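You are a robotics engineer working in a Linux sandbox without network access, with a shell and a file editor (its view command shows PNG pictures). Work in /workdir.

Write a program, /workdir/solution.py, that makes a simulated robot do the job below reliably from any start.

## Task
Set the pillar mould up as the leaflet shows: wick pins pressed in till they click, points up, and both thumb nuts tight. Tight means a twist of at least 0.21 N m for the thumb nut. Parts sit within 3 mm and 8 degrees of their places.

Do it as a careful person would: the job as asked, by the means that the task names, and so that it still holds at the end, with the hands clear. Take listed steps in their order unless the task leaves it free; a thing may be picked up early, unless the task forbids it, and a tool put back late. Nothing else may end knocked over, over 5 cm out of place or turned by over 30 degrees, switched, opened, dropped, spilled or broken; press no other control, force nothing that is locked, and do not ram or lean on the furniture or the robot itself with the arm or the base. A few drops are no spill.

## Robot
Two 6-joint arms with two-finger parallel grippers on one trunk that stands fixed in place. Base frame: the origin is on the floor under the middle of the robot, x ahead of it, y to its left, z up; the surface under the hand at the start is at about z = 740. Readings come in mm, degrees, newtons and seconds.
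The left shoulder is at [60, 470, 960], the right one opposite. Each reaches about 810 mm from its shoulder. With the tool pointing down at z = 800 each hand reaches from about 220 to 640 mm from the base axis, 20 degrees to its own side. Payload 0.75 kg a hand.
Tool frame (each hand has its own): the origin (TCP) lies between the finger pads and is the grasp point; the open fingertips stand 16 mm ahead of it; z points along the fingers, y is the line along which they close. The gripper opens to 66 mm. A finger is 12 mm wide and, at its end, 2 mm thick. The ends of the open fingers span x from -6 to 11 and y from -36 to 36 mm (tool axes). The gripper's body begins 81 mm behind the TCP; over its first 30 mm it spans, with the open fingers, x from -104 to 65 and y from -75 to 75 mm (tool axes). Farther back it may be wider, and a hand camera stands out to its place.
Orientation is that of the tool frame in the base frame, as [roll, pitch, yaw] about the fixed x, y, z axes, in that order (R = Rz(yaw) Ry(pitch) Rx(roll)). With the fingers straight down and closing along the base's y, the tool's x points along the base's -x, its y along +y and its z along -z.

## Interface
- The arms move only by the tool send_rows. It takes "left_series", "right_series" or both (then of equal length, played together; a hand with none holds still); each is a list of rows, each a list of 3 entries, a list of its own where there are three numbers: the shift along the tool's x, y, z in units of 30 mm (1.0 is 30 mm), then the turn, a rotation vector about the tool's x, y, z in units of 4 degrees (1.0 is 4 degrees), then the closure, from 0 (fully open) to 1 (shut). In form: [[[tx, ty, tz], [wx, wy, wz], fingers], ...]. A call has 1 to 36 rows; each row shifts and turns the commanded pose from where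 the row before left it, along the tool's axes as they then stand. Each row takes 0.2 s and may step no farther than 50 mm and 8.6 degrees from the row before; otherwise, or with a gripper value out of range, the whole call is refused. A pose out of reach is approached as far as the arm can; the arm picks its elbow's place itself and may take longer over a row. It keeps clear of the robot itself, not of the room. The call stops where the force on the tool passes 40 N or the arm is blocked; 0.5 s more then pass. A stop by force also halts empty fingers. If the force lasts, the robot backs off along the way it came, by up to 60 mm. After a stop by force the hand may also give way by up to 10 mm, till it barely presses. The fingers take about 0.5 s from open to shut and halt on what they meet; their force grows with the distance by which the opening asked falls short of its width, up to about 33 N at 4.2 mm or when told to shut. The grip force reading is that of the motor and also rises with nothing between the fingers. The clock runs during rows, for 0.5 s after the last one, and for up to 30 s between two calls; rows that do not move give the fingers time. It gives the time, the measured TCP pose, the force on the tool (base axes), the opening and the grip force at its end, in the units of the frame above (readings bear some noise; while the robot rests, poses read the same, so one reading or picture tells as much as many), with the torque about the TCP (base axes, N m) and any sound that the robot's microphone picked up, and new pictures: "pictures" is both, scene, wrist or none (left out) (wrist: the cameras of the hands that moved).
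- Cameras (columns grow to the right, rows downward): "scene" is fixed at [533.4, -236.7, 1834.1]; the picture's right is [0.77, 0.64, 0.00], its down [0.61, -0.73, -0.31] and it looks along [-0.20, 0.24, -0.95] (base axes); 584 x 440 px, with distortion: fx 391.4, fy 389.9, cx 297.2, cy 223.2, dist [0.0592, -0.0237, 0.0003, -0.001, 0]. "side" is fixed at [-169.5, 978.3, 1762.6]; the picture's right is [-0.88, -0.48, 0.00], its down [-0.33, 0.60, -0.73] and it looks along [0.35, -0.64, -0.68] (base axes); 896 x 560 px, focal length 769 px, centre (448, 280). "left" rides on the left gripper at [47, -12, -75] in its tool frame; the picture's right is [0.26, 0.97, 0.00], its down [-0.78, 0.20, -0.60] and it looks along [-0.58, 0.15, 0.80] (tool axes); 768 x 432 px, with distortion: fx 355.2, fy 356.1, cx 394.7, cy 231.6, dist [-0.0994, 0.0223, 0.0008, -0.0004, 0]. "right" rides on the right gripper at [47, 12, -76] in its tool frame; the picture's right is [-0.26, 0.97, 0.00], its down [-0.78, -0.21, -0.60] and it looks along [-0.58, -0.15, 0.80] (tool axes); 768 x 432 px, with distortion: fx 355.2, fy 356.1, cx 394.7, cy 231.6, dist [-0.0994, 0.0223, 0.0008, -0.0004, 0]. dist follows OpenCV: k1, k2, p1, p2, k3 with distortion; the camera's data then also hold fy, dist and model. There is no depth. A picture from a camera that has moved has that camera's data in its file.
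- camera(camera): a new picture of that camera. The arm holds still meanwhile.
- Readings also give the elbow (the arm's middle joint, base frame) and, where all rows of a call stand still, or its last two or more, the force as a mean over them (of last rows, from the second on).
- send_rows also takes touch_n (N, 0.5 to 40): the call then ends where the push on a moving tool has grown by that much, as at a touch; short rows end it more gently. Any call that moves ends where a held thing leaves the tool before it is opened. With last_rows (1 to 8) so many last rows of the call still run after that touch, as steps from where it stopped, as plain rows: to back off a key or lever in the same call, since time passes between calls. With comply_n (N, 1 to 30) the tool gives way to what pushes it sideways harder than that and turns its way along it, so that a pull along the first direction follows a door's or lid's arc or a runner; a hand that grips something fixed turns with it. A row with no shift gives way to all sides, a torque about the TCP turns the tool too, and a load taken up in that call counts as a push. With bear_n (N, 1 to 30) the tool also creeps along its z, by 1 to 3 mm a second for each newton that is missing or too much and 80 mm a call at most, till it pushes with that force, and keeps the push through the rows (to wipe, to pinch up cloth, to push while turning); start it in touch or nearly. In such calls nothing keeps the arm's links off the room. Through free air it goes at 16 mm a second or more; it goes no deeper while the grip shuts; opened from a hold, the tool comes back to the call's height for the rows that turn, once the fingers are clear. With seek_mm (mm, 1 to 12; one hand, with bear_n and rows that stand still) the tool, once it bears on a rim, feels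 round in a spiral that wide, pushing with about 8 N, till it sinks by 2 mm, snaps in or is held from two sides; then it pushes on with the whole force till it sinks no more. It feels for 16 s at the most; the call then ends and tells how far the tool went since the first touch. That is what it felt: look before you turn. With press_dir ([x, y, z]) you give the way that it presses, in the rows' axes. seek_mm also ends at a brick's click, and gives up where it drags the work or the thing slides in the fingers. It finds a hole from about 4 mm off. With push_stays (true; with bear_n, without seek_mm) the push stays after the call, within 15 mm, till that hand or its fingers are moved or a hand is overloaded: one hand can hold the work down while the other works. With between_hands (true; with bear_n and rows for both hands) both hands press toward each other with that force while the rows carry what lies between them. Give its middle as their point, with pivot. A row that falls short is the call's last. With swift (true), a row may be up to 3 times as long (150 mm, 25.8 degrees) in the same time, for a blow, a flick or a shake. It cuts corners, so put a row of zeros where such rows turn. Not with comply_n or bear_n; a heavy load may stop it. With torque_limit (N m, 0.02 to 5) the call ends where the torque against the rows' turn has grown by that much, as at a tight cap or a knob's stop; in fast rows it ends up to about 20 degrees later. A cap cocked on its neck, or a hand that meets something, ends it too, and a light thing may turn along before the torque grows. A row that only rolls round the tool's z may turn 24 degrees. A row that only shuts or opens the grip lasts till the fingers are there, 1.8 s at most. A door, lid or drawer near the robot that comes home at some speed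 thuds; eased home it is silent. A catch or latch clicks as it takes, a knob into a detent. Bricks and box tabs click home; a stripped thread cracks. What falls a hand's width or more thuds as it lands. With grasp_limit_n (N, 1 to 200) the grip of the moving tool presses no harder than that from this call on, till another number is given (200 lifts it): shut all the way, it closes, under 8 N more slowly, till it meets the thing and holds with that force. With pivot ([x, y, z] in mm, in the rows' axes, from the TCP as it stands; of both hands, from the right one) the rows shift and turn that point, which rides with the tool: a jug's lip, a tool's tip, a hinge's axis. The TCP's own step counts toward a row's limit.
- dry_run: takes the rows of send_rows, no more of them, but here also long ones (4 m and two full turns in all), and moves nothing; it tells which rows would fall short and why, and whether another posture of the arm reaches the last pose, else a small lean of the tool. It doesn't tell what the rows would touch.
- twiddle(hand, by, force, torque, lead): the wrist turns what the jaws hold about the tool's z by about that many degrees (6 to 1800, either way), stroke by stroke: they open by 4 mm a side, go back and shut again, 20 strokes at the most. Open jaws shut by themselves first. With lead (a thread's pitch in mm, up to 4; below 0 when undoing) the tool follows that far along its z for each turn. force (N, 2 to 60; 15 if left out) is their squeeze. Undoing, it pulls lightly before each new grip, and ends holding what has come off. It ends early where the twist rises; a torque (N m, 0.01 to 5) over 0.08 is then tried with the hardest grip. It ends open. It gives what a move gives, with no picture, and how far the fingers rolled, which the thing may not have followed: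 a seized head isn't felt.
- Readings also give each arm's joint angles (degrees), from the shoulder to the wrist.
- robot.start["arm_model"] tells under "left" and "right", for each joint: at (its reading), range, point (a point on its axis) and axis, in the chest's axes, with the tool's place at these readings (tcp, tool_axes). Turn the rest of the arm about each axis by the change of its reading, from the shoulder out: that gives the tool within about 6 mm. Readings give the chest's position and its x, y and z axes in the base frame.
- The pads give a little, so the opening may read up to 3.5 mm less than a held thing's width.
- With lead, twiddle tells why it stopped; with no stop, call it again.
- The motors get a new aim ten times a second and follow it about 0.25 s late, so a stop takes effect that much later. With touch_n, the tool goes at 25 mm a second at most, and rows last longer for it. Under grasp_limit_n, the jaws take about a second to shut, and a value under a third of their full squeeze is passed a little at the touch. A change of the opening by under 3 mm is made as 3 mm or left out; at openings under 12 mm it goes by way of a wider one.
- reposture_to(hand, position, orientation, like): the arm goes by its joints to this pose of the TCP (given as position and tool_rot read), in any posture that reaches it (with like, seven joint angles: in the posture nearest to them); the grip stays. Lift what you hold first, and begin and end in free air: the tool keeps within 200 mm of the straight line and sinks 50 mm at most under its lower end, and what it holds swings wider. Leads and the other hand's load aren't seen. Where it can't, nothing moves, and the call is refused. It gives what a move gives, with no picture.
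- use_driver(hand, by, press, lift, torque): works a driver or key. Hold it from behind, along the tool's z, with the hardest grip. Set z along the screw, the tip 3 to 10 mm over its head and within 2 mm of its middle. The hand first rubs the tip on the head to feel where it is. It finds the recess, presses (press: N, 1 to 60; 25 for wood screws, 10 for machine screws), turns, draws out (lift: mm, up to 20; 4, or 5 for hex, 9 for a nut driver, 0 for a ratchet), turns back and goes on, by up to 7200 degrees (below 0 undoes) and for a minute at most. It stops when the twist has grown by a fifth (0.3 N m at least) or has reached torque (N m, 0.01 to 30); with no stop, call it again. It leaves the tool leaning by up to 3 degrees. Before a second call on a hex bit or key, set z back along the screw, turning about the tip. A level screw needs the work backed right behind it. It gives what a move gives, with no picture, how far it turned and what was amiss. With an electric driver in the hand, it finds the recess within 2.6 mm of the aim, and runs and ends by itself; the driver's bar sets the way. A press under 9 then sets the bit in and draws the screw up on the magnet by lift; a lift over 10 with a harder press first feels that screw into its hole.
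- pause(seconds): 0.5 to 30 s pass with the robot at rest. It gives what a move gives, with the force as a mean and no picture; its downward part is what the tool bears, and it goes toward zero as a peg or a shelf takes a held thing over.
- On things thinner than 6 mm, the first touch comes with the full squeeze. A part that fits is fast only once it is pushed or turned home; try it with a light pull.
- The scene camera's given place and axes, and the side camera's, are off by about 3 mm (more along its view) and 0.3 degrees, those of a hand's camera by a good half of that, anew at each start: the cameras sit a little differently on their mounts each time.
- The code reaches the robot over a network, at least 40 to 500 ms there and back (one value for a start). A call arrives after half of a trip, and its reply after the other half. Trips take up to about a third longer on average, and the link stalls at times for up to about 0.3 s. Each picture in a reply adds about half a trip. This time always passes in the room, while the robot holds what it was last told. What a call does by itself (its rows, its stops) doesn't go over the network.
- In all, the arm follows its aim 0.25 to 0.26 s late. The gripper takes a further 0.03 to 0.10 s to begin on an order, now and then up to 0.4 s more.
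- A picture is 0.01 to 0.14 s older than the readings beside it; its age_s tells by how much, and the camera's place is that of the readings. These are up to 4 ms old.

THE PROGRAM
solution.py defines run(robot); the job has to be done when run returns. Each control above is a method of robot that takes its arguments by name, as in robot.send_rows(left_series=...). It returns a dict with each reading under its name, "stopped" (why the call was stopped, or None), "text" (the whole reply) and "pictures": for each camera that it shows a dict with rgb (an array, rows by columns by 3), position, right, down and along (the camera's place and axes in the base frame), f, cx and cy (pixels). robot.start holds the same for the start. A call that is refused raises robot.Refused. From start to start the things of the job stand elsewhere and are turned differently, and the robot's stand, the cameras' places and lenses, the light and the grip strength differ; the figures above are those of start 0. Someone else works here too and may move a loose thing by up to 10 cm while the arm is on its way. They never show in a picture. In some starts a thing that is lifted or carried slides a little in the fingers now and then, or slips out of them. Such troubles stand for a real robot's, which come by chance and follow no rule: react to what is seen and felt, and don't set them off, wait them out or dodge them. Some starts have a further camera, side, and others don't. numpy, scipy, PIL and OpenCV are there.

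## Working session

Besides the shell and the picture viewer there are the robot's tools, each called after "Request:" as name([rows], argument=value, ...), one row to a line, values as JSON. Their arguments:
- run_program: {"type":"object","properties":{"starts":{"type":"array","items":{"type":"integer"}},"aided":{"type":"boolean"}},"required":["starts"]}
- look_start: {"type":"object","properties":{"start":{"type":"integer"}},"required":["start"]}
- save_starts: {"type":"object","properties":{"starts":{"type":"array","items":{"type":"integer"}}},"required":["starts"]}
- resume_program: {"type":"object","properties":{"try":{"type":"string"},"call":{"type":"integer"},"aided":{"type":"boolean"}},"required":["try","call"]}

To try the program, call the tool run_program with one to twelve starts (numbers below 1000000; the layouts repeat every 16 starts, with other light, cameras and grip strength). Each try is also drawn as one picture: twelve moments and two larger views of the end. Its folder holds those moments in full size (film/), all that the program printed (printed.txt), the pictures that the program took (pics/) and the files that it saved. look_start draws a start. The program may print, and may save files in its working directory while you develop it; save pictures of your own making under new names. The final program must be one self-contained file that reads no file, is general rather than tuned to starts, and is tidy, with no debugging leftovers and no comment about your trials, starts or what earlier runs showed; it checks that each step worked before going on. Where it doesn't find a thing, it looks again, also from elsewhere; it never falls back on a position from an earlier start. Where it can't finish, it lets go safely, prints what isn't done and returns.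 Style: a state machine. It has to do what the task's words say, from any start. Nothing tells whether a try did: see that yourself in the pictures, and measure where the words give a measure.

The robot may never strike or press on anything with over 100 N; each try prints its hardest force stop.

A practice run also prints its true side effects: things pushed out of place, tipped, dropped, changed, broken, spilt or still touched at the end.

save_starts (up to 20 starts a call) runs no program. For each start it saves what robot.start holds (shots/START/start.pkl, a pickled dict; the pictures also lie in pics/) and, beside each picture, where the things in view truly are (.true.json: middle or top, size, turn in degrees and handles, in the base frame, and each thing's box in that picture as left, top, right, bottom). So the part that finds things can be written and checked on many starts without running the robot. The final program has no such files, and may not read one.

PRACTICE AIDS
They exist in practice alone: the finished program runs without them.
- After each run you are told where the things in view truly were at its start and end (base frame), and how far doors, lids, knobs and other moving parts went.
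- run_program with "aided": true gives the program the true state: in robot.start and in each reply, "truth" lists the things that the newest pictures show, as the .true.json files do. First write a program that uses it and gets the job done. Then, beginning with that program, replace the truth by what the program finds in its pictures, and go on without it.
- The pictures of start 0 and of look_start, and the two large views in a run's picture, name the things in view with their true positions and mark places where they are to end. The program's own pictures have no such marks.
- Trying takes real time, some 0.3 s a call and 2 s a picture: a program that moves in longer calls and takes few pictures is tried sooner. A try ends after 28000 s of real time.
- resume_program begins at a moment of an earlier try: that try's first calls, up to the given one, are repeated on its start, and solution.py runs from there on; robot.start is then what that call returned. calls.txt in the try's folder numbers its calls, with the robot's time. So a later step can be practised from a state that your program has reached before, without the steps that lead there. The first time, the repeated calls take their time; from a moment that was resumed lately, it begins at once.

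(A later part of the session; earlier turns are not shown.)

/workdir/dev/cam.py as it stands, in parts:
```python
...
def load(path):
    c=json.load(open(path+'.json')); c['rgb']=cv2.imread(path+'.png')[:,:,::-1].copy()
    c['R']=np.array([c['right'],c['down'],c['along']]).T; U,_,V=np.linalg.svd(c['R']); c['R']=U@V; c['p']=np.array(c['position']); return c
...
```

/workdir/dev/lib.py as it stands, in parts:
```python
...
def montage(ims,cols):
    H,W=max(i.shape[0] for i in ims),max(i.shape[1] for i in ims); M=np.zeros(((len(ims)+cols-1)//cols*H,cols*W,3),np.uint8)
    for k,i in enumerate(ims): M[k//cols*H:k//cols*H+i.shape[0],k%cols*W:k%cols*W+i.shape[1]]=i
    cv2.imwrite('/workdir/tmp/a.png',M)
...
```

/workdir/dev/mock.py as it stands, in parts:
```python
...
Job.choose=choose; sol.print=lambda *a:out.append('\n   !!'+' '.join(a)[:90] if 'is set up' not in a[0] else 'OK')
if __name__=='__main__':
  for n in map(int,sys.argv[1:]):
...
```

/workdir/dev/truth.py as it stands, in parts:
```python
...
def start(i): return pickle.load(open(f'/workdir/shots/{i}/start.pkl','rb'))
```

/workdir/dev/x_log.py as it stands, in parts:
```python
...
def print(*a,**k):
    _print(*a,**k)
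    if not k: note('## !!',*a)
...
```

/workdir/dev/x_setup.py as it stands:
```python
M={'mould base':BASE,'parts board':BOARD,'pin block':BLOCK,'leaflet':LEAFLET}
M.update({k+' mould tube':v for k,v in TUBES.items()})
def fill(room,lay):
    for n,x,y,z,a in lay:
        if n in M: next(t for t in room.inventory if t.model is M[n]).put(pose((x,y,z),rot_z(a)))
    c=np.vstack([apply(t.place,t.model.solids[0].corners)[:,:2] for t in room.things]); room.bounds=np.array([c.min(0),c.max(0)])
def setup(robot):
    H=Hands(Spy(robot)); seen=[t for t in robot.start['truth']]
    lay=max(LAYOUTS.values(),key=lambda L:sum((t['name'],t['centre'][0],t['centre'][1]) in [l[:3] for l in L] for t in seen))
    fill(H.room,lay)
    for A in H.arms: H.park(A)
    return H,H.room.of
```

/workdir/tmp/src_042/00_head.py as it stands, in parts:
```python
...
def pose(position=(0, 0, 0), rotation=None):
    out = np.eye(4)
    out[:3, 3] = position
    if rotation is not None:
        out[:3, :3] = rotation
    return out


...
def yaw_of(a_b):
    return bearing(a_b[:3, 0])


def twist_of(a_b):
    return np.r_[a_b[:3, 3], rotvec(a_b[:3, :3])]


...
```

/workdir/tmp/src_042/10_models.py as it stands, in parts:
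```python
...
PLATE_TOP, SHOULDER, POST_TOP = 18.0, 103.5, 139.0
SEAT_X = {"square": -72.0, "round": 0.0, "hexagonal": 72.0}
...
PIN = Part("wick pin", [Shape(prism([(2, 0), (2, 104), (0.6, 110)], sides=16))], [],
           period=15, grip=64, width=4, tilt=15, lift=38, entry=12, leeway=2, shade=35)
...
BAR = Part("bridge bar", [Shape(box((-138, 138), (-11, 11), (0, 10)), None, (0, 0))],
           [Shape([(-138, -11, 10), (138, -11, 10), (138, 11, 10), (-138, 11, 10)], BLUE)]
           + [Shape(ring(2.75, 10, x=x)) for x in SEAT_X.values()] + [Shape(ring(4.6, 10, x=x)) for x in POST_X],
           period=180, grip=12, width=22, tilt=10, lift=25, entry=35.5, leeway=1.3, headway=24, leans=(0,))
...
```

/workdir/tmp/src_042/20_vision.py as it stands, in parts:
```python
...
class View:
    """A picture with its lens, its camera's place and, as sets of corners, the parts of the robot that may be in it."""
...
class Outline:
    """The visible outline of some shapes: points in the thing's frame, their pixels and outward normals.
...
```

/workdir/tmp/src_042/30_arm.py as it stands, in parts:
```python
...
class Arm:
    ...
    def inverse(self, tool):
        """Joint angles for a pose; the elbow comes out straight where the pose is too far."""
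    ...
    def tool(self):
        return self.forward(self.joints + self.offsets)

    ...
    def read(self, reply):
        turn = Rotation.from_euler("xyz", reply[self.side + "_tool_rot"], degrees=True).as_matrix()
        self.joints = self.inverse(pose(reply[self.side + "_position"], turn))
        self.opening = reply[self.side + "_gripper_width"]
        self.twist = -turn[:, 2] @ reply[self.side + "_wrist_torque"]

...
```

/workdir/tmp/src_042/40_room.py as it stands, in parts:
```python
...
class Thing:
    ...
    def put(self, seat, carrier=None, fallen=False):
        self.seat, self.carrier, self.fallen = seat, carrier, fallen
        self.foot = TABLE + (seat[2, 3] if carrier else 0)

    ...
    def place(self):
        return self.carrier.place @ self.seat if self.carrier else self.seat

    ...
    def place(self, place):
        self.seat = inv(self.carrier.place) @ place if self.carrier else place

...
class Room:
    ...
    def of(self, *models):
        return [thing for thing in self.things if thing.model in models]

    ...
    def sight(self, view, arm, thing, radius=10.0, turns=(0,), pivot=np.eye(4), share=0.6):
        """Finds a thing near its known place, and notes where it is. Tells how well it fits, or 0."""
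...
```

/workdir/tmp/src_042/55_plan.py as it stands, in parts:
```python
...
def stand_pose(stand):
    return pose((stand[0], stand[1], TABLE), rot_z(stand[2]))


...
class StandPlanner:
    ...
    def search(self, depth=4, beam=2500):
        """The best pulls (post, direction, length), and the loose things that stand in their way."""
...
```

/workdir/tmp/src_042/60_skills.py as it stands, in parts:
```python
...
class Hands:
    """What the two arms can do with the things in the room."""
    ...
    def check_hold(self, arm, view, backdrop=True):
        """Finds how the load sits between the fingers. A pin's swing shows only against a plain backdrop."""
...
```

Request:
run_program(starts=[199,192,208,215], aided=true)

```text
start 199: the program ran to its end; ended at 1308 s after 771 calls; force stops 0; side effects: none; picture: runs/043_start199/film.png
truly, at the start (base frame, mm): mould base middle [363.0, -176.0, 809.0], turned -12.0 degrees; square mould tube middle [275.0, -4.0, 782.0], turned 62.0 degrees; round mould tube middle [248.0, 365.0, 782.0], turned -74.0 degrees; hexagonal mould tube middle [467.0, -5.0, 782.0], turned -89.0 degrees; bridge bar middle [396.0, -424.0, 771.0], turned -75.0 degrees; washer middle [293.0, -367.0, 764.0], turned -75.0 degrees; washer middle [307.0, -420.0, 764.0], turned -75.0 degrees; wick pin middle [392.0, 224.0, 803.0], turned -109.0 degrees; wick pin middle [375.0, 177.0, 803.0], turned -109.0 degrees; wick pin middle [359.0, 130.0, 803.0], turned -109.0 degrees; thumb nut middle [320.0, -472.0, 770.0], turned -75.0 degrees; thumb nut middle [334.0, -524.0, 770.0], turned -75.0 degrees; pin block middle [377.0, 177.0, 757.0], turned -109.0 degrees; parts board middle [352.0, -436.0, 753.0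], turned -75.0 degrees; leaflet middle [702.0, -116.0, 873.0], turned -105.0 degrees
truly, at the end (base frame, mm): mould base middle [298.0, -119.0, 809.0], turned -81.0 degrees; square mould tube middle [286.0, -48.0, 800.0], turned 9.0 degrees; round mould tube middle [298.0, -119.0, 800.0], turned -137.0 degrees; hexagonal mould tube middle [310.0, -190.0, 800.0], turned -81.0 degrees; bridge bar middle [298.0, -119.0, 848.0], turned 99.0 degrees; washer middle [279.0, 2.0, 855.0], turned -36.0 degrees; washer middle [318.0, -240.0, 855.0], turned -6.0 degrees; wick pin middle [310.0, -190.0, 813.0], turned -141.0 degrees; wick pin middle [298.0, -119.0, 813.0], turned -100.0 degrees; wick pin middle [286.0, -48.0, 813.0], turned 82.0 degrees; thumb nut middle [278.0, 1.0, 865.0], turned 21.0 degrees; thumb nut middle [318.0, -240.0, 865.0], turned -42.0 degrees; parts board middle [352.0, -436.0, 753.0], turned -75.0 degrees; pin block middle [378.0, 176.0, 757.0], turned -109.0 degrees
pick: the square tube is not where it was
The mould is set up.

start 192: the program ran to its end; ended at 1325 s after 685 calls; force stops 0; side effects: none; picture: runs/043_start192/film.png
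truly, at the start (base frame, mm): mould base middle [379.0, 114.0, 809.0], turned 172.0 degrees; square mould tube middle [425.0, 449.0, 782.0], turned -119.0 degrees; round mould tube middle [298.0, 496.0, 782.0], turned -5.0 degrees; hexagonal mould tube middle [295.0, 298.0, 782.0], turned -42.0 degrees; bridge bar middle [421.0, -274.0, 771.0], turned -112.0 degrees; washer middle [372.0, -168.0, 764.0], turned -112.0 degrees; washer middle [352.0, -218.0, 764.0], turned -112.0 degrees; wick pin middle [509.0, 378.0, 803.0], turned -93.0 degrees; wick pin middle [507.0, 328.0, 803.0], turned -93.0 degrees; wick pin middle [504.0, 278.0, 803.0], turned -93.0 degrees; thumb nut middle [332.0, -268.0, 770.0], turned -112.0 degrees; thumb nut middle [312.0, -318.0, 770.0], turned -112.0 degrees; pin block middle [508.0, 329.0, 757.0], turned -93.0 degrees; parts board middle [379.0, -258.0, 753.0], turned -112.0 degrees; leaflet middle [657.0, 67.0, 873.0], turned -91.0 degrees
truly, at the end (base frame, mm): mould base middle [344.0, -15.0, 809.0], turned -130.0 degrees; square mould tube middle [391.0, 40.0, 800.0], turned -40.0 degrees; round mould tube middle [344.0, -15.0, 800.0], turned 9.0 degrees; hexagonal mould tube middle [298.0, -70.0, 800.0], turned -10.0 degrees; bridge bar middle [345.0, -15.0, 848.0], turned -130.0 degrees; washer middle [266.0, -108.0, 855.0], turned -85.0 degrees; washer middle [424.0, 78.0, 855.0], turned -130.0 degrees; wick pin middle [298.0, -71.0, 813.0], turned 150.0 degrees; wick pin middle [344.0, -15.0, 813.0], turned -15.0 degrees; wick pin middle [391.0, 40.0, 813.0], turned 24.0 degrees; thumb nut middle [266.0, -109.0, 865.0], turned -137.0 degrees; thumb nut middle [423.0, 78.0, 865.0], turned -180.0 degrees; parts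 board middle [379.0, -258.0, 753.0], turned -112.0 degrees; pin block middle [504.0, 329.0, 757.0], turned -94.0 degrees
The mould is set up.

start 208: the program ran to its end; ended at 1216 s after 704 calls; force stops 0; side effects: none; picture: runs/043_start208/film.png
truly, at the start (base frame, mm): mould base middle [379.0, 114.0, 809.0], turned 172.0 degrees; square mould tube middle [425.0, 449.0, 782.0], turned -119.0 degrees; round mould tube middle [298.0, 496.0, 782.0], turned -5.0 degrees; hexagonal mould tube middle [295.0, 298.0, 782.0], turned -42.0 degrees; bridge bar middle [421.0, -274.0, 771.0], turned -112.0 degrees; washer middle [372.0, -167.0, 764.0], turned -112.0 degrees; washer middle [352.0, -218.0, 764.0], turned -112.0 degrees; wick pin middle [509.0, 378.0, 803.0], turned -93.0 degrees; wick pin middle [506.0, 328.0, 803.0], turned -93.0 degrees; wick pin middle [504.0, 279.0, 803.0], turned -93.0 degrees; thumb nut middle [332.0, -268.0, 770.0], turned -112.0 degrees; thumb nut middle [312.0, -318.0, 770.0], turned -112.0 degrees; parts board middle [379.0, -258.0, 753.0], turned -112.0 degrees; pin block middle [508.0, 329.0, 757.0], turned -93.0 degrees; leaflet middle [657.0, 67.0, 873.0], turned -91.0 degrees
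truly, at the end (base frame, mm): mould base middle [276.0, -35.0, 809.0], turned 83.0 degrees; square mould tube middle [266.0, -106.0, 800.0], turned 173.0 degrees; round mould tube middle [275.0, -35.0, 800.0], turned -140.0 degrees; hexagonal mould tube middle [284.0, 36.0, 800.0], turned -157.0 degrees; bridge bar middle [275.0, -35.0, 848.0], turned -97.0 degrees; washer middle [261.0, -156.0, 855.0], turned -127.0 degrees; washer middle [290.0, 86.0, 855.0], turned -97.0 degrees; wick pin middle [285.0, 36.0, 813.0], turned 6.0 degrees; wick pin middle [276.0, -35.0, 813.0], turned -153.0 degrees; wick pin middle [267.0, -107.0, 813.0], turned -135.0 degrees; thumb nut middle [260.0, -156.0, 865.0], turned -121.0 degrees; thumb nut middle [291.0, 86.0, 865.0], turned -88.0 degrees; parts board middle [379.0, -257.0, 753.0], turned -112.0 degrees; pin block middle [506.0, 328.0, 757.0], turned -93.0 degrees
pick: the hexagonal tube is not where it was
The mould is set up.

start 215: the program ran to its end; ended at 1338 s after 732 calls; force stops 0; side effects: none; picture: runs/043_start215/film.png
truly, at the start (base frame, mm): mould base middle [363.0, -176.0, 809.0], turned -12.0 degrees; square mould tube middle [275.0, -4.0, 782.0], turned 62.0 degrees; round mould tube middle [248.0, 365.0, 782.0], turned -74.0 degrees; hexagonal mould tube middle [467.0, -5.0, 782.0], turned -89.0 degrees; bridge bar middle [396.0, -424.0, 771.0], turned -75.0 degrees; washer middle [293.0, -367.0, 764.0], turned -75.0 degrees; washer middle [307.0, -420.0, 764.0], turned -75.0 degrees; wick pin middle [392.0, 224.0, 803.0], turned -109.0 degrees; wick pin middle [375.0, 177.0, 803.0], turned -109.0 degrees; wick pin middle [359.0, 130.0, 803.0], turned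 -109.0 degrees; thumb nut middle [320.0, -472.0, 770.0], turned -75.0 degrees; thumb nut middle [334.0, -524.0, 770.0], turned -75.0 degrees; pin block middle [377.0, 177.0, 757.0], turned -109.0 degrees; parts board middle [352.0, -436.0, 753.0], turned -75.0 degrees; leaflet middle [702.0, -116.0, 873.0], turned -105.0 degrees
truly, at the end (base frame, mm): mould base middle [301.0, -121.0, 809.0], turned -74.0 degrees; square mould tube middle [281.0, -52.0, 800.0], turned 15.0 degrees; round mould tube middle [301.0, -121.0, 800.0], turned -96.0 degrees; hexagonal mould tube middle [320.0, -191.0, 800.0], turned -74.0 degrees; bridge bar middle [301.0, -121.0, 848.0], turned 105.0 degrees; washer middle [268.0, -4.0, 855.0], turned -30.0 degrees; washer middle [333.0, -239.0, 855.0], turned 1.0 degrees; wick pin middle [320.0, -191.0, 813.0], turned -120.0 degrees; wick pin middle [301.0, -121.0, 813.0], turned -87.0 degrees; wick pin middle [282.0, -52.0, 813.0], turned 66.0 degrees; thumb nut middle [268.0, -4.0, 865.0], turned 9.0 degrees; thumb nut middle [334.0, -239.0, 865.0], turned -34.0 degrees; parts board middle [352.0, -435.0, 753.0], turned -76.0 degrees; pin block middle [377.0, 176.0, 757.0], turned -110.0 degrees
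pick: the round tube is not where it was
The mould is set up.
```

```bash
cd /workdir; for s in 199 192 208 215; do echo == $s; awk '/choose PICK right bridge/{p=1} p&&/(fit|hold|truth|##) /&&!/<fit/{print} p&&/## fit/{exit}' runs/043_start$s/log.txt | tr -s ' ' | cut -c1-260; done; ls runs/043_start199/pics | head -5; ls runs/042_start199/pics | grep -v png | head
```

```text
== 199
411 ## choose PICK right bridge bar tilt 0 0.0
415 fit bridge bar 1.00 245 d [ 0.6 0.1 -0.2 0. -0.3 0.1]
417 fit bridge bar 1.00 257 d [ 0.1 -0.1 -0.3 0.1 -0.3 0. ]
427 fit base 0.99 110 d [-0.1 -0. -0.3 -0.3 0.2 0.2]
427 hold bridge bar 0.98 241 slid [ 0.9 -0. -0.1] [ 0. 0. -0.2]
427 truth bar [([263.0, -129.0, 907.0], 99.0, 1)] est [ 265. -127.7 907.3] 98.9 [-0.01 0. ] base [([299.0, -123.0, 809.0], -81.0, 0)] est [ 300.1 -120.2 739.7] -81.2 [-0. -0.01]
441 ## probe bridge bar tilt 1 [ 0.65 -0.97 -6.64]
443 hold bridge bar 1.00 214 slid [ 0.2 0. -0. ] [ 0. -0.2 -0. ]
443 truth bar [([298.0, -123.0, 849.0], 99.0, 1)] est [ 299.9 -121.4 849.2] 98.8 [0. 0.02] base [([299.0, -123.0, 809.0], -81.0, 0)] est [ 300.1 -120.2 739.7] -81.2 [-0. -0.01]
443 ## sink True [ 0.74 -0.94 -34.56]
446 ## fit True
== 192
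287 ## choose PICK right bridge bar tilt 0 0.0
293 fit bridge bar 1.00 247 d [ 2.4 -0.6 3.5 0. 0.1 -0.2]
299 fit bridge bar 1.00 258 d [ 2.7 -0.2 3. 0. 0. 0. ]
312 fit base 0.98 105 d [-0.7 0.5 0.7 0.6 0.2 -0.7]
312 hold bridge bar 0.98 241 slid [ 0.1 -0. -0.9] [-0. 0. -0.4]
312 truth bar [([322.0, 7.0, 909.0], -129.0, 1)] est [317.5 12.5 909.6] -129.3 [0. 0.] base [([345.0, -16.0, 809.0], -130.0, 0)] est [342. -11.5 740.7] -130.5 [-0. 0.01]
325 ## probe bridge bar tilt 1 [-0.95 0.37 -4.67]
327 hold bridge bar 0.99 205 slid [-0.1 -0.1 0.3] [-0. 2.3 0.2]
327 truth bar [([345.0, -15.0, 854.0], -130.0, 2)] est [341.9 -9.9 855. ] -130.7 [0.04 0.01] base [([345.0, -16.0, 809.0], -130.0, 0)] est [342. -11.5 740.7] -130.5 [-0. 0.01]
327 ## sink True [ -1.24 0.08 -29.67]
330 ## fit True
== 208
378 ## choose PICK right bridge bar tilt 0 0.0
382 fit bridge bar 1.00 248 d [ 1.3 -0.1 1.3 -0. 0.2 -0. ]
384 fit bridge bar 1.00 256 d [ 1. -0.3 1.4 -0. 0.2 0. ]
392 fit base 0.97 96 d [ 0.3 -1. -1.4 -0.3 0.1 -0. ]
392 hold bridge bar 0.99 252 slid [ 0.4 -0. -0. ] [-0. -0.1 -0.1]
392 truth bar [([247.0, -34.0, 908.0], -98.0, 1)] est [246.1 -29.6 905.3] -97.7 [-0. 0.01] base [([282.0, -38.0, 809.0], 82.0, 0)] est [281.4 -33.7 738.6] 81.9 [-0. -0.01]
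403 ## probe bridge bar tilt 1 [ 0.78 -0.27 -5.92]
405 hold bridge bar 0.97 220 slid [ 0.1 -0. -0.1] [-0. 1.5 -0.1]
405 truth bar [([281.0, -38.0, 852.0], -98.0, 2)] est [281.1 -34.3 850.8] -98.3 [ 0.03 -0. ] base [([282.0, -38.0, 809.0], 82.0, 0)] est [281.4 -33.7 738.6] 81.9 [-0. -0.01]
405 ## sink True [ 1.14 0.29 -31.8 ]
408 ## fit True
== 215
391 ## choose PICK right bridge bar tilt 0 0.0
395 fit bridge bar 1.00 243 d [-0.6 -0.1 0.2 0. -0. -0.1]
397 fit bridge bar 1.00 256 d [ 0.2 0.2 0.3 0. -0.1 0. ]
407 fit base 1.00 117 d [-0.2 -0.4 1. -0.2 0.1 0.2]
407 hold bridge bar 1.00 266 slid [ 0.2 0. -0.3] [0. 0.1 0.2]
407 truth bar [([265.0, -137.0, 906.0], 105.0, 1)] est [ 266.2 -135.2 907.8] 104.5 [-0.01 0. ] base [([301.0, -126.0, 809.0], -75.0, 0)] est [ 301.7 -124.2 741. ] -74.9 [-0. -0.]
415 ## probe bridge bar tilt 1 [-0.74 0.3 -6.98]
417 hold bridge bar 0.99 216 slid [ 0.5 -0. -0. ] [ 0. 0.3 -0.1]
417 truth bar [([301.0, -125.0, 849.0], 105.0, 1)] est [ 302.5 -124.1 850.4] 105.1 [-0.01 0.01] base [([301.0, -126.0, 809.0], -75.0, 0)] est [ 301.7 -124.2 741. ] -74.9 [-0. -0.]
417 ## sink True [ -0.11 0.4 -34.57]
420 ## fit True
000_left.json
000_left.png
000_right.json
000_right.png
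000_scene.json
000_left.json
000_right.json
000_scene.json
000_side.json
007_scene.json
011_left.json
015_left.json
017_left.json
021_left.json
023_left.json
```

```bash
cd /workdir && cat runs/042_start192/pics/390_right.json | tr -d ' \n' | cut -c1-900; echo; ls shots | tr '\n' ' '; ls runs/042_start192/pics | grep png | tr '\n' ' ' | cut -c1-900; grep -c . runs/042_start192/calls.txt; grep "## calibrate" runs/043_start192/log.txt runs/043_start199/log.txt; ls runs/043_start192/hold_0312.pkl
```

```text
{"position":[288.1,21.6,980.1],"right":[-0.4682,0.8832,-0.0255],"down":[0.6411,0.3595,0.6781],"along":[0.6081,0.3011,-0.7345],"f":355.2,"cx":394.7,"cy":231.6,"fy":356.1,"dist":[-0.0994,0.0223,0.0008,-0.0004,0],"model":"radial","age_s":0.032}

0 1 10 11 12 13 14 15 16 17 18 19 2 20 21 22 23 24 25 26 27 28 29 3 30 31 4 5 6 7 8 9 000_left.png 000_right.png 000_scene.png 000_side.png 006_scene.png 010_left.png 014_left.png 018_left.png 022_left.png 026_left.png 033_right.png 037_right.png 039_right.png 043_right.png 046_right.png 050_right.png 054_right.png 061_left.png 064_scene.png 067_left.png 072_left.png 075_left.png 080_left.png 084_left.png 096_left.png 099_left.png 1086_right.png 122_left.png 125_left.png 134_left.png 137_left.png 153_left.png 155_left.png 167_left.png 170_left.png 172_left.png 185_left.png 187_left.png 189_left.png 209_left.png 211_left.png 222_left.png 224_left.png 235_left.png 242_left.png 249_left.png 252_left.png 258_scene.png 263_left.png 267_left.png 271_left.png 281_left.png 284_left.png 292_left.png 300_left.png 302_left.png 309_left.png 311_left.png 319_left.png 326_left.png 344_left.png 349_left.png 371_left.png 377_right.png 379_right.png 390_right.png 405_right.png 416_right.p
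1104
runs/043_start192/log.txt:20 ## calibrate left True [ 0.51 -0.14  0.09 -2.74  0.9   0.08]
runs/043_start192/log.txt:35 ## calibrate right True [-0.16 -0.67  0.23  3.08 -0.68 -0.56]
runs/043_start199/log.txt:18 ## calibrate left True [ 2.33  0.27 -0.35 -5.44 -2.71 -0.7 ]
runs/043_start199/log.txt:35 ## calibrate right True [-0.91  0.11 -0.11  1.89  0.2   0.27]
runs/043_start192/hold_0312.pkl
```

Request:
save_starts(starts=[192,199])

```text
shots/192: start.pkl, pics/000_scene.true.json, pics/000_right.true.json, pics/000_left.true.json, pics/000_side.true.json
shots/199: start.pkl, pics/000_scene.true.json, pics/000_right.true.json, pics/000_left.true.json, pics/000_side.true.json
```

```bash
cd /workdir/dev && sed -n 20,40p lib.py; cat > rb.py <<'EOF'
from lib import *
import json
def setup(start,run43,offs,stand):
    class R: pass
    R.start=pickle.load(open('/workdir/shots/%d/start.pkl'%start,'rb')); H=Hands(R); A=H.right; A.mount0=A.mount.copy()
    d=pickle.load(open(run43,'rb')); A.mount=d['mount']; A.offsets=np.array(offs); A.opening=d['opening']; A.hold0=d['hold']
    room=H.room; room.base.put(stand_pose(stand))
    for t,k in zip(room.inventory[4:7],SEAT_X): t.put(pose((SEAT_X[k],0,PLATE_TOP)),room.base)
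    for t,k in zip([t for t in room.inventory if t.model is PIN],SEAT_X): t.put(pose((SEAT_X[k],0,PLATE_TOP)),room.base)
    room.board.put(pose((400,-900,740)))
    return H,A,room
def view_of(run,n,A):
    f='/workdir/runs/%s/pics/%03d_right'%(run,n); p=json.load(open(f+'.json')); p['rgb']=cv2.imread(f+'.png')[:,:,::-1]; v=View(p)
    A.joints=A.inverse(v.place@inv(A.mount0)); v.place=A.tool@A.mount; return v
def draw(v,items,s=1.0):
    im=cv2.resize(v.rgb[:,:,::-1].astype(np.uint8),None,fx=s,fy=s)
    for p,marks,covers,col in items:
        for q in (Outline(v,p,marks,covers,4).pixels+0.5)*s-0.5: cv2.circle(im,(int(round(q[0])),int(round(q[1]))),1,col,-1)
    return np.ascontiguousarray(im[::-1,::-1])
if __name__=='__main__':
    H,A,room=setup(192,'/workdir/runs/043_start192/hold_0312.pkl',[-0.16,-0.67,0.23,3.08,-0.68,-0.56],(355,21,-138)); bar=room.of(BAR)[0]; A.load=bar; A.hold=A.hold0; ims=[]
    for n in (390,405,416,431,444,466,485,501,519,545,557,570,583,605,618,637,654,666,709,733,745):
        v=view_of('042_start192',n,A); r=room.sight(v,A,room.base); f=H.check_hold(A,v); b=room.base.place
        print(n,'%.2f'%r,b[:3,3].round(1),'%.1f'%yaw_of(b),b[2,:2].round(3),'hold %.2f'%f.share,twist_of(inv(A.hold0)@A.hold).round(1),'rel',twist_of(inv(b)@A.tool@A.hold).round(1),'J',A.joints.round(1))
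        ims.append(draw(v,[(inv(v.place)@b,room.marks(room.base),room.covers(v,A,room.base),(0,255,0))],1.3)[:,200:800])
    montage(ims[:4],2)
EOF
python3 rb.py
```

```text
class _R: start=pickle.load(open('/workdir/shots/0/start.pkl','rb'))
def restore(d):
    H=Hands(_R); R=H.room; R.bounds=d['bounds']
    for t,(seat,c,f) in zip(R.inventory,d['state']):
        t.seat,t.carrier,t.fallen=seat,(R.inventory[c] if c is not None else None),f; t.foot=TABLE+(seat[2,3] if c is not None else 0)
    A=getattr(H,d['side']); A.mount,A.offsets,A.opening=d['mount'],d['offsets'],d['opening']; A.joints=A.solve(d['views'][-1].place@inv(A.mount))
    return H,R,A,R.inventory[d['index']]
390 1.00 [352.1  25.3 741.6] -137.8 [-0.    0.01] hold 0.99 [ 0.   0.1  1.1 -0.  -5.8  0.1] rel [ -3.4 -32.4 162.2  -0.6   0.1   1.1] J [63.1 52.2 35.5 -4.7 88.1 20.3]
405 0.96 [352.2  25.  741.4] -137.8 [-0.  0.] hold 0.97 [-0.2  0.1  1.   0.  -5.8  0.1] rel [ -1.  -35.1 165.7   0.    0.2  -0.2] J [63.7 51.7 35.9 -5.4 88.3 22.2]
416 0.98 [352.5  25.1 741.3] -137.8 [-0.    0.01] hold 0.97 [-0.1  0.2  1.   0.  -6.6  0. ] rel [ -0.1 -35.9 162.8   0.2  -1.   -0.2] J [63.8 52.3 35.3 -5.4 88.8 22.1]
431 0.96 [352.1  25.2 741.3] -137.8 [-0.  0.] hold 0.97 [ 0.   0.1  1.1  0.  -6.7 -0. ] rel [  0.5 -36.7 165.4  -0.1   0.3  -0.2] J [64.  50.  39.3 -5.6 85.7 22.5]
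444 0.95 [352.1  25.  741. ] -137.8 [-0.  0.] hold 0.98 [-0.   0.2  1.   0.  -6.8  0. ] rel [ -0.5 -35.2 164.7  -0.    0.3  -0.3] J [63.8 50.1 39.2 -5.7 85.7 22.5]
466 0.96 [351.9  25.3 741.1] -137.8 [-0.  0.] hold 0.97 [-0.1  0.2  1.   0.1 -6.9  0. ] rel [ -1.  -35.5 160.8  -0.   -0.2   0. ] J [63.8 50.9 38.5 -5.5 86.  22.1]
485 0.96 [352.1  25.1 741.4] -137.9 [-0.  0.] hold 0.98 [-0.1  0.2  0.9  0.1 -6.8  0. ] rel [ -1.4 -35.8 162.6   0.5   0.2   0. ] J [64.  50.7 38.3 -6.2 86.1 22.4]
501 0.97 [352.3  24.9 741.3] -137.8 [-0.  0.] hold 0.97 [-0.1  0.1  1.   0.1 -6.9  0. ] rel [ -0.8 -37.1 163.5   0.4  -0.1  -0.3] J [64.1 51.  37.7 -6.  86.7 22.6]
519 0.95 [352.2  25.1 741.6] -137.8 [-0.    0.01] hold 0.97 [-0.   0.1  1.1  0.1 -6.8  0. ] rel [  0.6 -36.9 162.4   0.1   0.1  -0. ] J [64.  50.2 39.4 -5.8 85.6 22.4]
545 0.95 [352.1  25.1 741.4] -137.8 [-0.    0.01] hold 0.98 [-0.1  0.2  1.   0.1 -6.8  0.1] rel [ -4.4 -33.4 159.6  -0.3  -0.    1.1] J [63.3 51.5 37.5 -5.1 86.1 20.6]
557 0.92 [351.8  25.1 741.3] -137.8 [-0.  0.] hold 0.98 [ 0.   0.1  1.1  0.1 -6.9  0.1] rel [  0.4 -36.3 163.   -0.1  -0.2   0.2] J [63.9 50.3 39.2 -5.4 85.8 22. ]
570 0.96 [352.1  25.  741.4] -137.8 [-0.  0.] hold 0.97 [-0.1  0.2  0.9  0.1 -6.8  0.1] rel [ -0.5 -34.6 163.7   0.2   0.1   0.1] J [63.8 50.2 39.3 -5.7 85.7 22.1]
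583 0.93 [352.2  25.  741.5] -137.8 [-0.    0.01] hold 0.98 [-0.   0.1  1.1  0.1 -6.9  0.1] rel [  0.3 -36.9 162.6   0.   -0.2  -0. ] J [64.  50.5 38.9 -5.6 86.  22.4]
605 0.95 [352.2  25.1 741.4] -137.8 [-0.  0.] hold 0.99 [-0.1  0.2  0.9  0.1 -6.9  0.1] rel [ -1.3 -35.3 164.3   0.1   0.1  -0.2] J [63.8 50.5 38.4 -5.8 86.1 22.4]
618 0.98 [352.2  25.1 741.3] -137.8 [-0.  0.] hold 0.98 [-0.   0.1  1.1  0.1 -6.8  0.1] rel [ -0.5 -36.  165.   -0.1   0.1  -0.2] J [63.8 50.3 38.8 -5.5 85.9 22.4]
637 0.96 [351.9  24.7 741.3] -137.9 [-0.  0.] hold 0.96 [-0.   0.1  1.1  0.1 -6.8  0.1] rel [ -1.  -36.4 163.2   0.    0.3  -0.2] J [63.9 50.2 39.3 -5.7 85.4 22.6]
654 0.96 [352.   25.1 741.4] -137.8 [-0.  0.] hold 0.98 [-0.1  0.2  1.   0.1 -6.3  0.1] rel [ -0.5 -35.8 162.4   0.    0.4  -0.1] J [63.8 50.5 38.8 -5.5 85.9 22.3]
666 0.98 [352.3  25.1 741.4] -137.8 [-0.  0.] hold 0.98 [-0.1  0.2  1.   0.1 -6.3  0.1] rel [ -0.4 -35.7 164.5   0.1   0.1  -0.1] J [63.8 51.  37.5 -5.5 87.1 22.2]
709 0.96 [352.1  25.1 741.4] -137.8 [-0.    0.01] hold 0.98 [-0.   0.2  1.1  0.1 -6.3  0.1] rel [ -4.1 -34.3 163.9  -0.1   0.2   1.3] J [63.5 52.  35.6 -5.2 87.7 20.5]
733 0.96 [352.1  24.8 741. ] -137.8 [-0.    0.01] hold 0.98 [ 0.1  0.1  1.2  0.1 -6.4  0.1] rel [  0.3 -37.  163.4   0.3   0.   -0.1] J [64.  51.1 37.7 -5.7 87.  22.4]
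745 0.92 [352.1  24.4 741.7] -138.0 [0.   0.01] hold 1.00 [-0.7  0.2  1.3  0.1 -6.5  0. ] rel [ -1.2  -0.2 109.   -0.4  -0.3  -0. ] J [60.3 48.9 52.  -5.  74.9 19.2]
```

View /workdir/tmp/a.png

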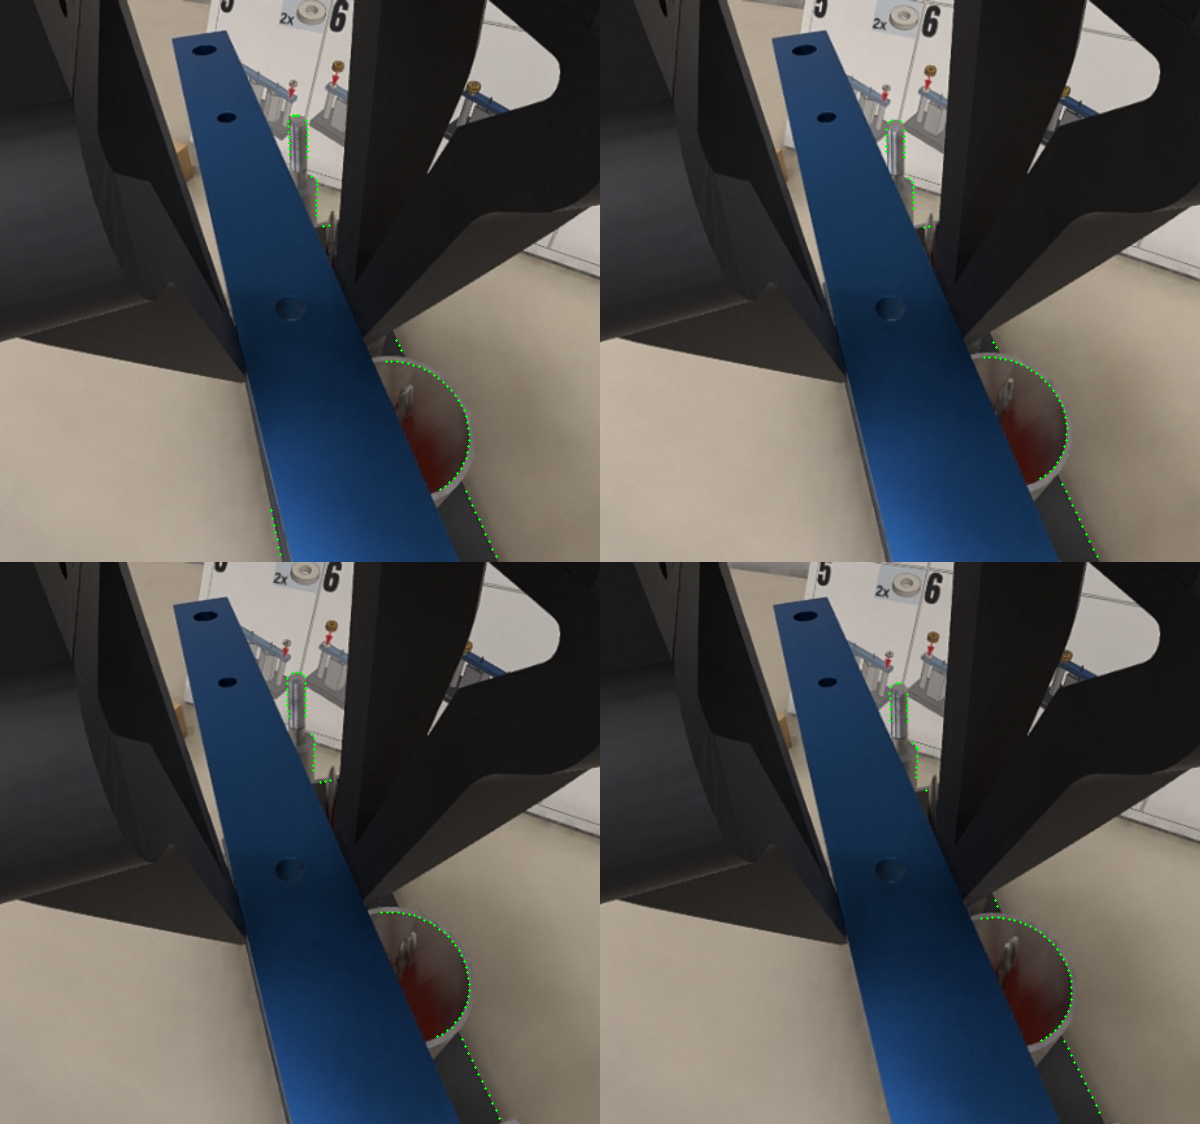

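```bash
cd /workdir/dev && cat > rb2.py <<'EOF'
from rb import *
H,A,room=setup(199,'/workdir/runs/043_start199/hold_0427.pkl',[-0.91,0.11,-0.11,1.89,0.2,0.27],(330,-120,-80)); bar=room.of(BAR)[0]; ims=[]
o=A.opening; A.opening=66
v=view_of('042_start199',414,A); best=[]
for x in range(270,420,30):
  for y in range(-180,-60,30):
    room.base.put(stand_pose((x,y,-80))); r=room.sight(v,A,room.base,22,range(-21,22,3)); best.append((r,room.base.place))
r,b=max(best,key=lambda a:a[0]); room.base.put(b); print(r,b[:3,3],yaw_of(b)); A.opening=o
A.load=bar; A.hold=A.hold0
for n in (432,450):
    v=view_of('042_start199',n,A); f=H.check_hold(A,v); r=room.sight(v,A,room.base);  b=room.base.place
    print(n,'%.2f'%r,b[:3,3].round(1),'%.1f'%yaw_of(b),b[2,:2].round(3),'hold %.2f'%f.share,twist_of(inv(A.hold0)@A.hold).round(1),'rel',(inv(b)@A.tool@A.hold)[:3].round(3).tolist(),'J',A.joints.round(1))
    ims.append(draw(v,[(inv(v.place)@b,room.marks(room.base),room.covers(v,A,room.base),(0,255,0)),(f.pose,BAR.marks,room.covers(v,A,bar),(0,255,255))],1.3)[:,200:800])
montage(ims[:4],2)
EOF
python3 rb2.py; sed -n 386,409p ../runs/042_start199/calls.txt | tr '\n' ';'; grep -n -A22 "hold bridge" ../runs/043_start192/log.txt | head -24 | cut -c1-170
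```

```text
0.9964028776978417 [ 337.55 -121.39  741.06] -75.83633911907116
432 0.99 [ 337.4 -119.9  739.7] -75.7 [-0.   -0.01] hold 0.99 [-1.3  0.  -0.1 -0.  -0.   0.1] rel [[-1.0, -0.002, -0.009, -0.302], [0.002, -1.0, -0.003, -37.762], [-0.009, -0.003, 1.0, 163.21]] J [ 55.9  16.6  95.9  -2.   67.5 -49.3]
450 1.00 [ 337.6 -120.6  741.1] -75.9 [0. 0.] hold 1.00 [-0.9 -0.1  5.4 -0.  -7.2  0.2] rel [[-0.991, 0.0, 0.135, -0.14], [0.0, -1.0, 0.003, 0.177], [0.135, 0.003, 0.991, 119.235]] J [ 52.4  25.   92.8  -1.2  61.7 -53. ]
386 647.2 s send_rows;387 648.1 s send_rows;388 649.1 s send_rows;389 650.1 s send_rows;390 651.0 s send_rows;391 652.1 s send_rows;392 653.1 s send_rows;393 654.0 s send_rows;394 655.0 s send_rows;395 656.0 s send_rows;396 656.9 s send_rows;397 657.9 s send_rows;398 659.1 s send_rows;399 660.2 s send_rows;400 661.2 s send_rows;401 664.3 s send_rows;402 664.4 s camera;403 667.5 s send_rows;404 668.9 s send_rows;405 670.0 s send_rows;406 672.5 s send_rows;407 673.7 s send_rows;408 674.8 s send_rows;409 677.8 s send_rows;465:312    hold bridge bar 0.98 241 slid [ 0.1 -0.  -0.9] [-0.   0.  -0.4]
466-312    truth bar [([322.0, 7.0, 909.0], -129.0, 1)] est [317.5  12.5 909.6] -129.3 [0. 0.] base [([345.0, -16.0, 809.0], -130.0, 0)] est [342.  -11.5 740.7] -130.5 [-
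467-313 glide<probe<fit r t596 [350.4 -14.1 891.4] F [10. 18. -3.] T -0.07 w 21.6 32 
468-314 nudge<line_up<probe r t597 [350.6 -14.3 892.5] F [12. 21. -2.] T -0.01 w 21.6 33 
469-315 nudge<line_up<probe r t598 [349.7 -15.6 892.5] F [15. 24. -0.] T 0.0 w 21.6 32 
470-316 nudge<line_up<probe r t600 [350.  -15.1 892.7] F [ 8. 12. -2.] T 0.0 w 21.6 33 
471-317 nudge<line_up<probe r t601 [350.3 -14.4 892.9] F [14. 20. -0.] T 0.02 w 21.6 32 
472-318 nudge<line_up<probe r t602 [349.4 -14.6 892.3] F [12. 19. -2.] T -0.03 w 21.6 33 
473-319 nudge<line_up<probe r t604 [349.3 -15.4 891.7] F [ 9. 15. -4.] T 0.06 w 21.6 32 
474-320 nudge<line_up<probe r t605 [349.9 -14.8 892.2] F [ 1.  1. -6.] T -0.04 w 21.6 32 
475-321 swing<probe<fit r t606 [350.6 -13.5 892.3] F [1. 1. 0.] T 0.03 w 21.6 33 
476-322 nudge<line_up<probe r t608 [350.7 -13.3 895.8] F [-13. -20.  -5.] T 0.03 w 21.6 32 
477-323 nudge<line_up<probe r t609 [350.4 -13.6 897.6] F [-11. -17.  -6.] T 0.0 w 21.6 32 
478-324 swing<probe<fit r t610 [350.5 -14.2 887.9] F [1. 4. 4.] T -0.04 w 21.6 32 
479-325 swing<probe<fit r t612 [350.4 -14.8 881.8] F [ -8. -12.   0.] T -0.04 w 21.6 32 
480-325 ## probe bridge bar tilt 1 [-0.95  0.37 -4.67]
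481-326 glide<sink<fit r t615 [350.1 -14.4 857.1] F [-1.  1.  8.] T -0.01 w 21.6 33 
482-327 camera right look<sink<fit
483:327    hold bridge bar 0.99 205 slid [-0.1 -0.1  0.3] [-0.   2.3  0.2]
484-327    truth bar [([345.0, -15.0, 854.0], -130.0, 2)] est [341.9  -9.9 855. ] -130.7 [0.04 0.01] base [([345.0, -16.0, 809.0], -130.0, 0)] est [342.  -11.5 740.7] -13
485-327 ## sink True [ -1.24   0.08 -29.67]
486-328 press<let_go<fit r t617 [349.5 -14.1 853.8] F [ 4.  7. -4.] T -0.05 w 21.6 32 
487-329 grip<let_go<fit r t619 [349.7 -13.9 854.3] F [-1. -2. -4.] T -0.01 w 31.5 0 
488-330 glide<let_go<fit r t621 [351.  -12.6 897.7] F [-2. -2. -9.] T 0.09 w 31.5 0 
```

View /workdir/tmp/a.png

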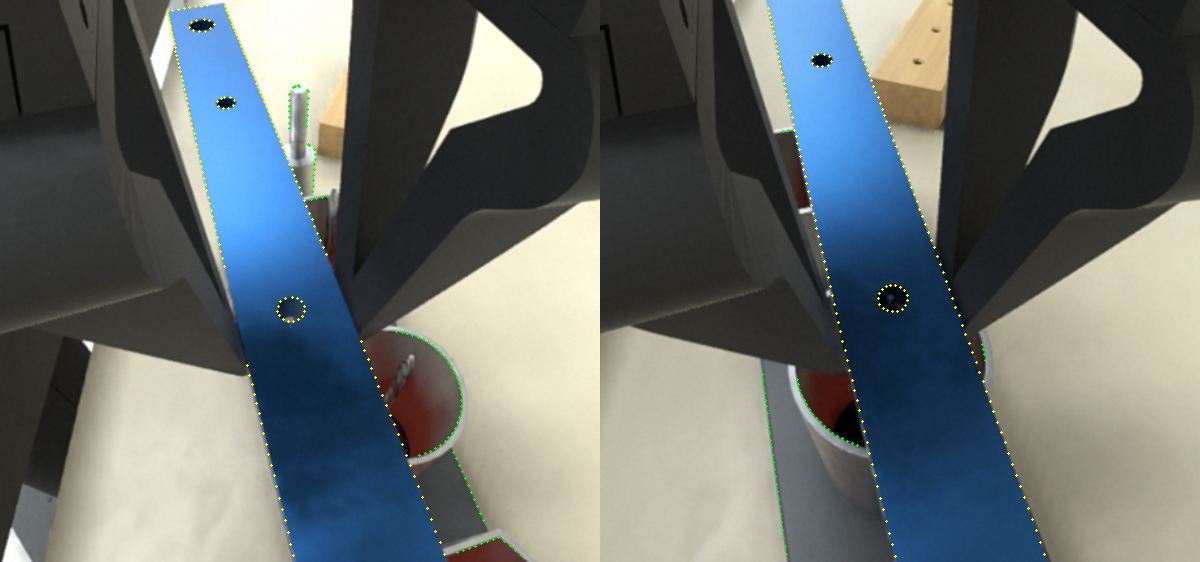

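```bash
cd /workdir/dev && cat > lag.py <<'EOF'
import sys,re,glob,collections,numpy as np
rows=[]
for pat in sys.argv[2:]:
  for d in sorted(glob.glob('/workdir/runs/'+pat+'*')):
    try: L=open(d+'/log.txt').read().split('\n')
    except: continue
    z=[]
    for i,l in enumerate(L):
        if 'glide<probe' in l: z=[]
        if 'swing<probe' in l:
            p=[float(x) for x in re.search(r'\[(.*?)\]',l)[1].split()]; z.append(p[2]); lever=np.hypot(p[0]-60,p[1]-(470 if ' l t' in l else -470))
        if '## probe' in l:
            v=[float(x) for x in re.findall(r'-?\d+\.?\d*(?:e[-+]?\d+)?',l.split('[')[1])]
            nxt=next((m for m in L[i+1:] if '##' in m),''); out='ok' if re.search('(sink|click) True',nxt) else 'FALSE' if 'sink False' in nxt else 'miss'
            rows.append((l.split('probe ')[1].split(' tilt')[0].split()[-1],lever,np.array(z)-z[-1]+v[2],out,d[-12:]+':'+l.split()[0]))
np.set_printoptions(precision=1,suppress=True)
for part in ('pin','tube','bar','washer','nut'):
    for lo,hi in ((0,420),(420,520),(520,900)):
        R=[r for r in rows if r[0]==part and lo<=r[1]<hi]; ok=[r for r in R if r[3]=='ok' and len(r[2])>2]
        if ok: lag=np.array([r[2][:3]-(4.5,-3,-7.5) for r in ok]); print(part,lo,'n',len(R),'ok',sum(r[3]=='ok' for r in R),'lag mean',lag.mean(0),'sd',lag.std(0),'max',lag.max(0))
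if sys.argv[1]=='v':
  for r in sorted(rows,key=lambda r:r[0]):
    if r[3]!='ok': print(r[0],int(r[1]),r[2],r[3],r[4])
EOF
python3 lag.py v 039 041 043
```

```text
pin 0 n 21 ok 16 lag mean [0.2 1.5 2.7] sd [0.9 0.7 0.7] max [2.1 2.7 4.7]
pin 420 n 49 ok 42 lag mean [0.2 1.6 3.9] sd [1.1 0.8 1. ] max [2.5 3.  6.2]
pin 520 n 31 ok 26 lag mean [0.  2.  4.4] sd [1.5 0.7 0.7] max [2.6 3.7 5.4]
tube 0 n 12 ok 12 lag mean [0.4 0.6 1.5] sd [0.8 0.5 0.9] max [1.5 1.3 2.5]
tube 420 n 47 ok 47 lag mean [0.2 1.1 2. ] sd [1.1 0.7 1.6] max [2.5 2.7 5.7]
tube 520 n 25 ok 25 lag mean [0.6 2.  2.9] sd [0.8 1.5 1.5] max [2.  5.5 5.8]
bar 0 n 1 ok 1 lag mean [0.8 0.7 0.7] sd [0. 0. 0.] max [0.8 0.7 0.7]
bar 420 n 18 ok 17 lag mean [0.8 0.7 1.1] sd [1.6 1.1 1.7] max [3.5 3.1 5.3]
bar 520 n 13 ok 10 lag mean [0.3 2.  1.6] sd [1.9 1.6 1.6] max [3.  4.5 3.9]
washer 0 n 19 ok 18 lag mean [0.2 1.1 0.8] sd [1.  0.8 1. ] max [1.7 2.3 2.5]
washer 420 n 12 ok 11 lag mean [0.2 1.2 1.4] sd [0.6 1.1 1.1] max [1.1 3.6 3. ]
washer 520 n 40 ok 27 lag mean [0.9 1.8 1.7] sd [1.9 1.5 1.5] max [5.4 4.3 4.3]
nut 0 n 19 ok 19 lag mean [0.3 1.1 1.3] sd [0.9 1.5 0.9] max [2.9 4.4 3.2]
nut 420 n 14 ok 12 lag mean [-0.3  1.   0.7] sd [1.3 1.6 1.6] max [2.2 4.5 3.5]
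nut 520 n 58 ok 24 lag mean [1.4 2.1 2. ] sd [2.  1.6 1.5] max [4.5 4.4 4.3]
bar 480 [ 5.5 -1.6 -2.3] miss 039_start143:393
bar 573 [ 2.4 -1.6 -4. ] miss 039_start148:450
bar 563 [ 7.2 -0.8 -2.5] miss 039_start152:451
bar 560 [ 4.4  0.2 -2.6] miss 039_start152:474
nut 523 [ 4.6 -1.8 -2.9] miss 039_start140:631
nut 522 [4.6 0.2 0.1] miss 039_start142:475
nut 578 [5.6 1.2 0.2] miss 039_start143:555
nut 636 [ 9.8  1.2 -1.6] miss 039_start144:533
nut 538 [ 6.1  0.3 -3.6] miss 039_start145:580
nut 540 [3.4 1.4 1.3] miss 039_start145:589
nut 632 [5.5 1.2 1.2] miss 039_start146:503
nut 676 [3.2 0.4 0.6] miss 039_start148:667
nut 675 [9.6 3.1 1.1] miss 039_start148:684
nut 674 [ 7.2  0.6 -0.7] miss 039_start148:700
nut 528 [5. 1. 1.] miss 039_start150:635
nut 529 [4.5 1.1 0.7] miss 039_start150:656
nut 621 [ 5.1  0.7 -2. ] miss 039_start160:461
nut 623 [3.4 0.2 0.2] miss 039_start160:481
nut 461 [ 5.4 -0.2 -0.4] miss 041_start179:433
nut 676 [7.2 1.2 1.2] miss 041_start180:668
nut 529 [5.1 1.7 1.7] miss 041_start183:498
nut 668 [10.8  1.3  0.2] miss 041_start185:456
nut 667 [14.2  1.8 -0.2] miss 041_start185:475
nut 670 [ 4.8  2.3 -0.2] miss 041_start185:487
nut 667 [ 9.3 -0.9 -1. ] miss 041_start185:499
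nut 667 [ 2.8 -0.8 -0.8] miss 041_start185:508
nut 669 [ 2.4 -1.2 -1.4] miss 041_start185:517
nut 669 [ 4.3 -1.1 -1.6] miss 041_start185:534
nut 671 [ 5.9  1.1 -2. ] miss 041_start185:547
nut 668 [ 6.5  1.1 -1.3] miss 041_start185:559
nut 563 [ 4.4 -0.6 -1. ] miss 041_start187:418
nut 566 [5.7 4.9 2.1] miss 041_start187:436
nut 565 [6.9 1.  1. ] miss 041_start187:445
nut 563 [8.8 3.4 1.4] miss 041_start187:461
nut 564 [ 8.8  3.4 -0.4] miss 041_start187:477
nut 562 [ 1.7  0.2 -1.7 -1.8] miss 041_start187:492
nut 564 [ 6.7 -0.5 -0.6] miss 041_start187:502
nut 420 [6.2 0.5 0.3] miss 043_start192:421
nut 657 [8.8 1.2 0.9] miss 043_start192:486
nut 658 [ 6.9  0.5 -0.1] miss 043_start192:505
pin 538 [ 7.   1.  -1.8] miss 039_start144:81
pin 537 [ 4.6 -1.4 -3.4] miss 039_start144:92
pin 423 [ 5.   0.4 -0.1] miss 039_start144:164
pin 422 [ 5.4 -0.3 -0.4] miss 039_start144:175
pin 427 [3.5 0.1 0. ] miss 039_start144:184
pin 419 [4.4 1.4 1.3] miss 039_start146:102
pin 419 [5.1 1.4 1.3] miss 039_start146:115
pin 418 [7.  1.6 1.5] miss 039_start146:125
pin 549 [ 6.3  0.6 -0.8] miss 039_start146:207
pin 430 [ 4.7  0.2 -0.2] miss 041_start180:183
pin 294 [ 5.3  1.4 -0.3] miss 041_start185:86
pin 296 [4.7 2.1 0.1] miss 041_start185:102
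pin 519 [ 3.4 -0.7 -1.6] miss 041_start191:184
pin 519 [ 5.6 -0.2 -2.4] miss 041_start191:199
pin 517 [ 2.4 -0.  -0.5] miss 041_start191:215
pin 571 [ 6.4  1.4 -1.2] miss 043_start199:286
pin 539 [ 6.1  2.5 -0.7] miss 043_start208:86
washer 634 [ 1.3 -0.8 -3.3] miss 039_start144:446
washer 638 [ 3.4  0.4 -0. ] miss 039_start144:462
washer 634 [2.3 2.  2.1] miss 039_start146:430
washer 675 [3.3 0.3 0.2] miss 039_start148:542
washer 674 [ 9.7 -0.1 -3. ] miss 039_start148:564
washer 675 [5.3 0.4 0.5] miss 039_start148:571
washer 673 [ 7.5  0.6 -0.3] miss 039_start148:581
washer 494 [ 5.  -2.  -2.4] miss 039_start155:399
washer 621 [ 3.8  0.3 -1.6] miss 039_start160:376
washer 623 [4.9 0.7 0.7] miss 039_start160:394
washer 619 [ 5.7  0.9 -0.6] miss 039_start160:402
washer 629 [ 5.4  1.2 -0.5] miss 041_start178:377
washer 528 [ 7.2  0.1 -0.7] miss 041_start183:421
washer 350 [ 3.8 -1.8 -2.1] miss 041_start191:453
washer 658 [5.5 2.6 1. ] miss 043_start192:377
```

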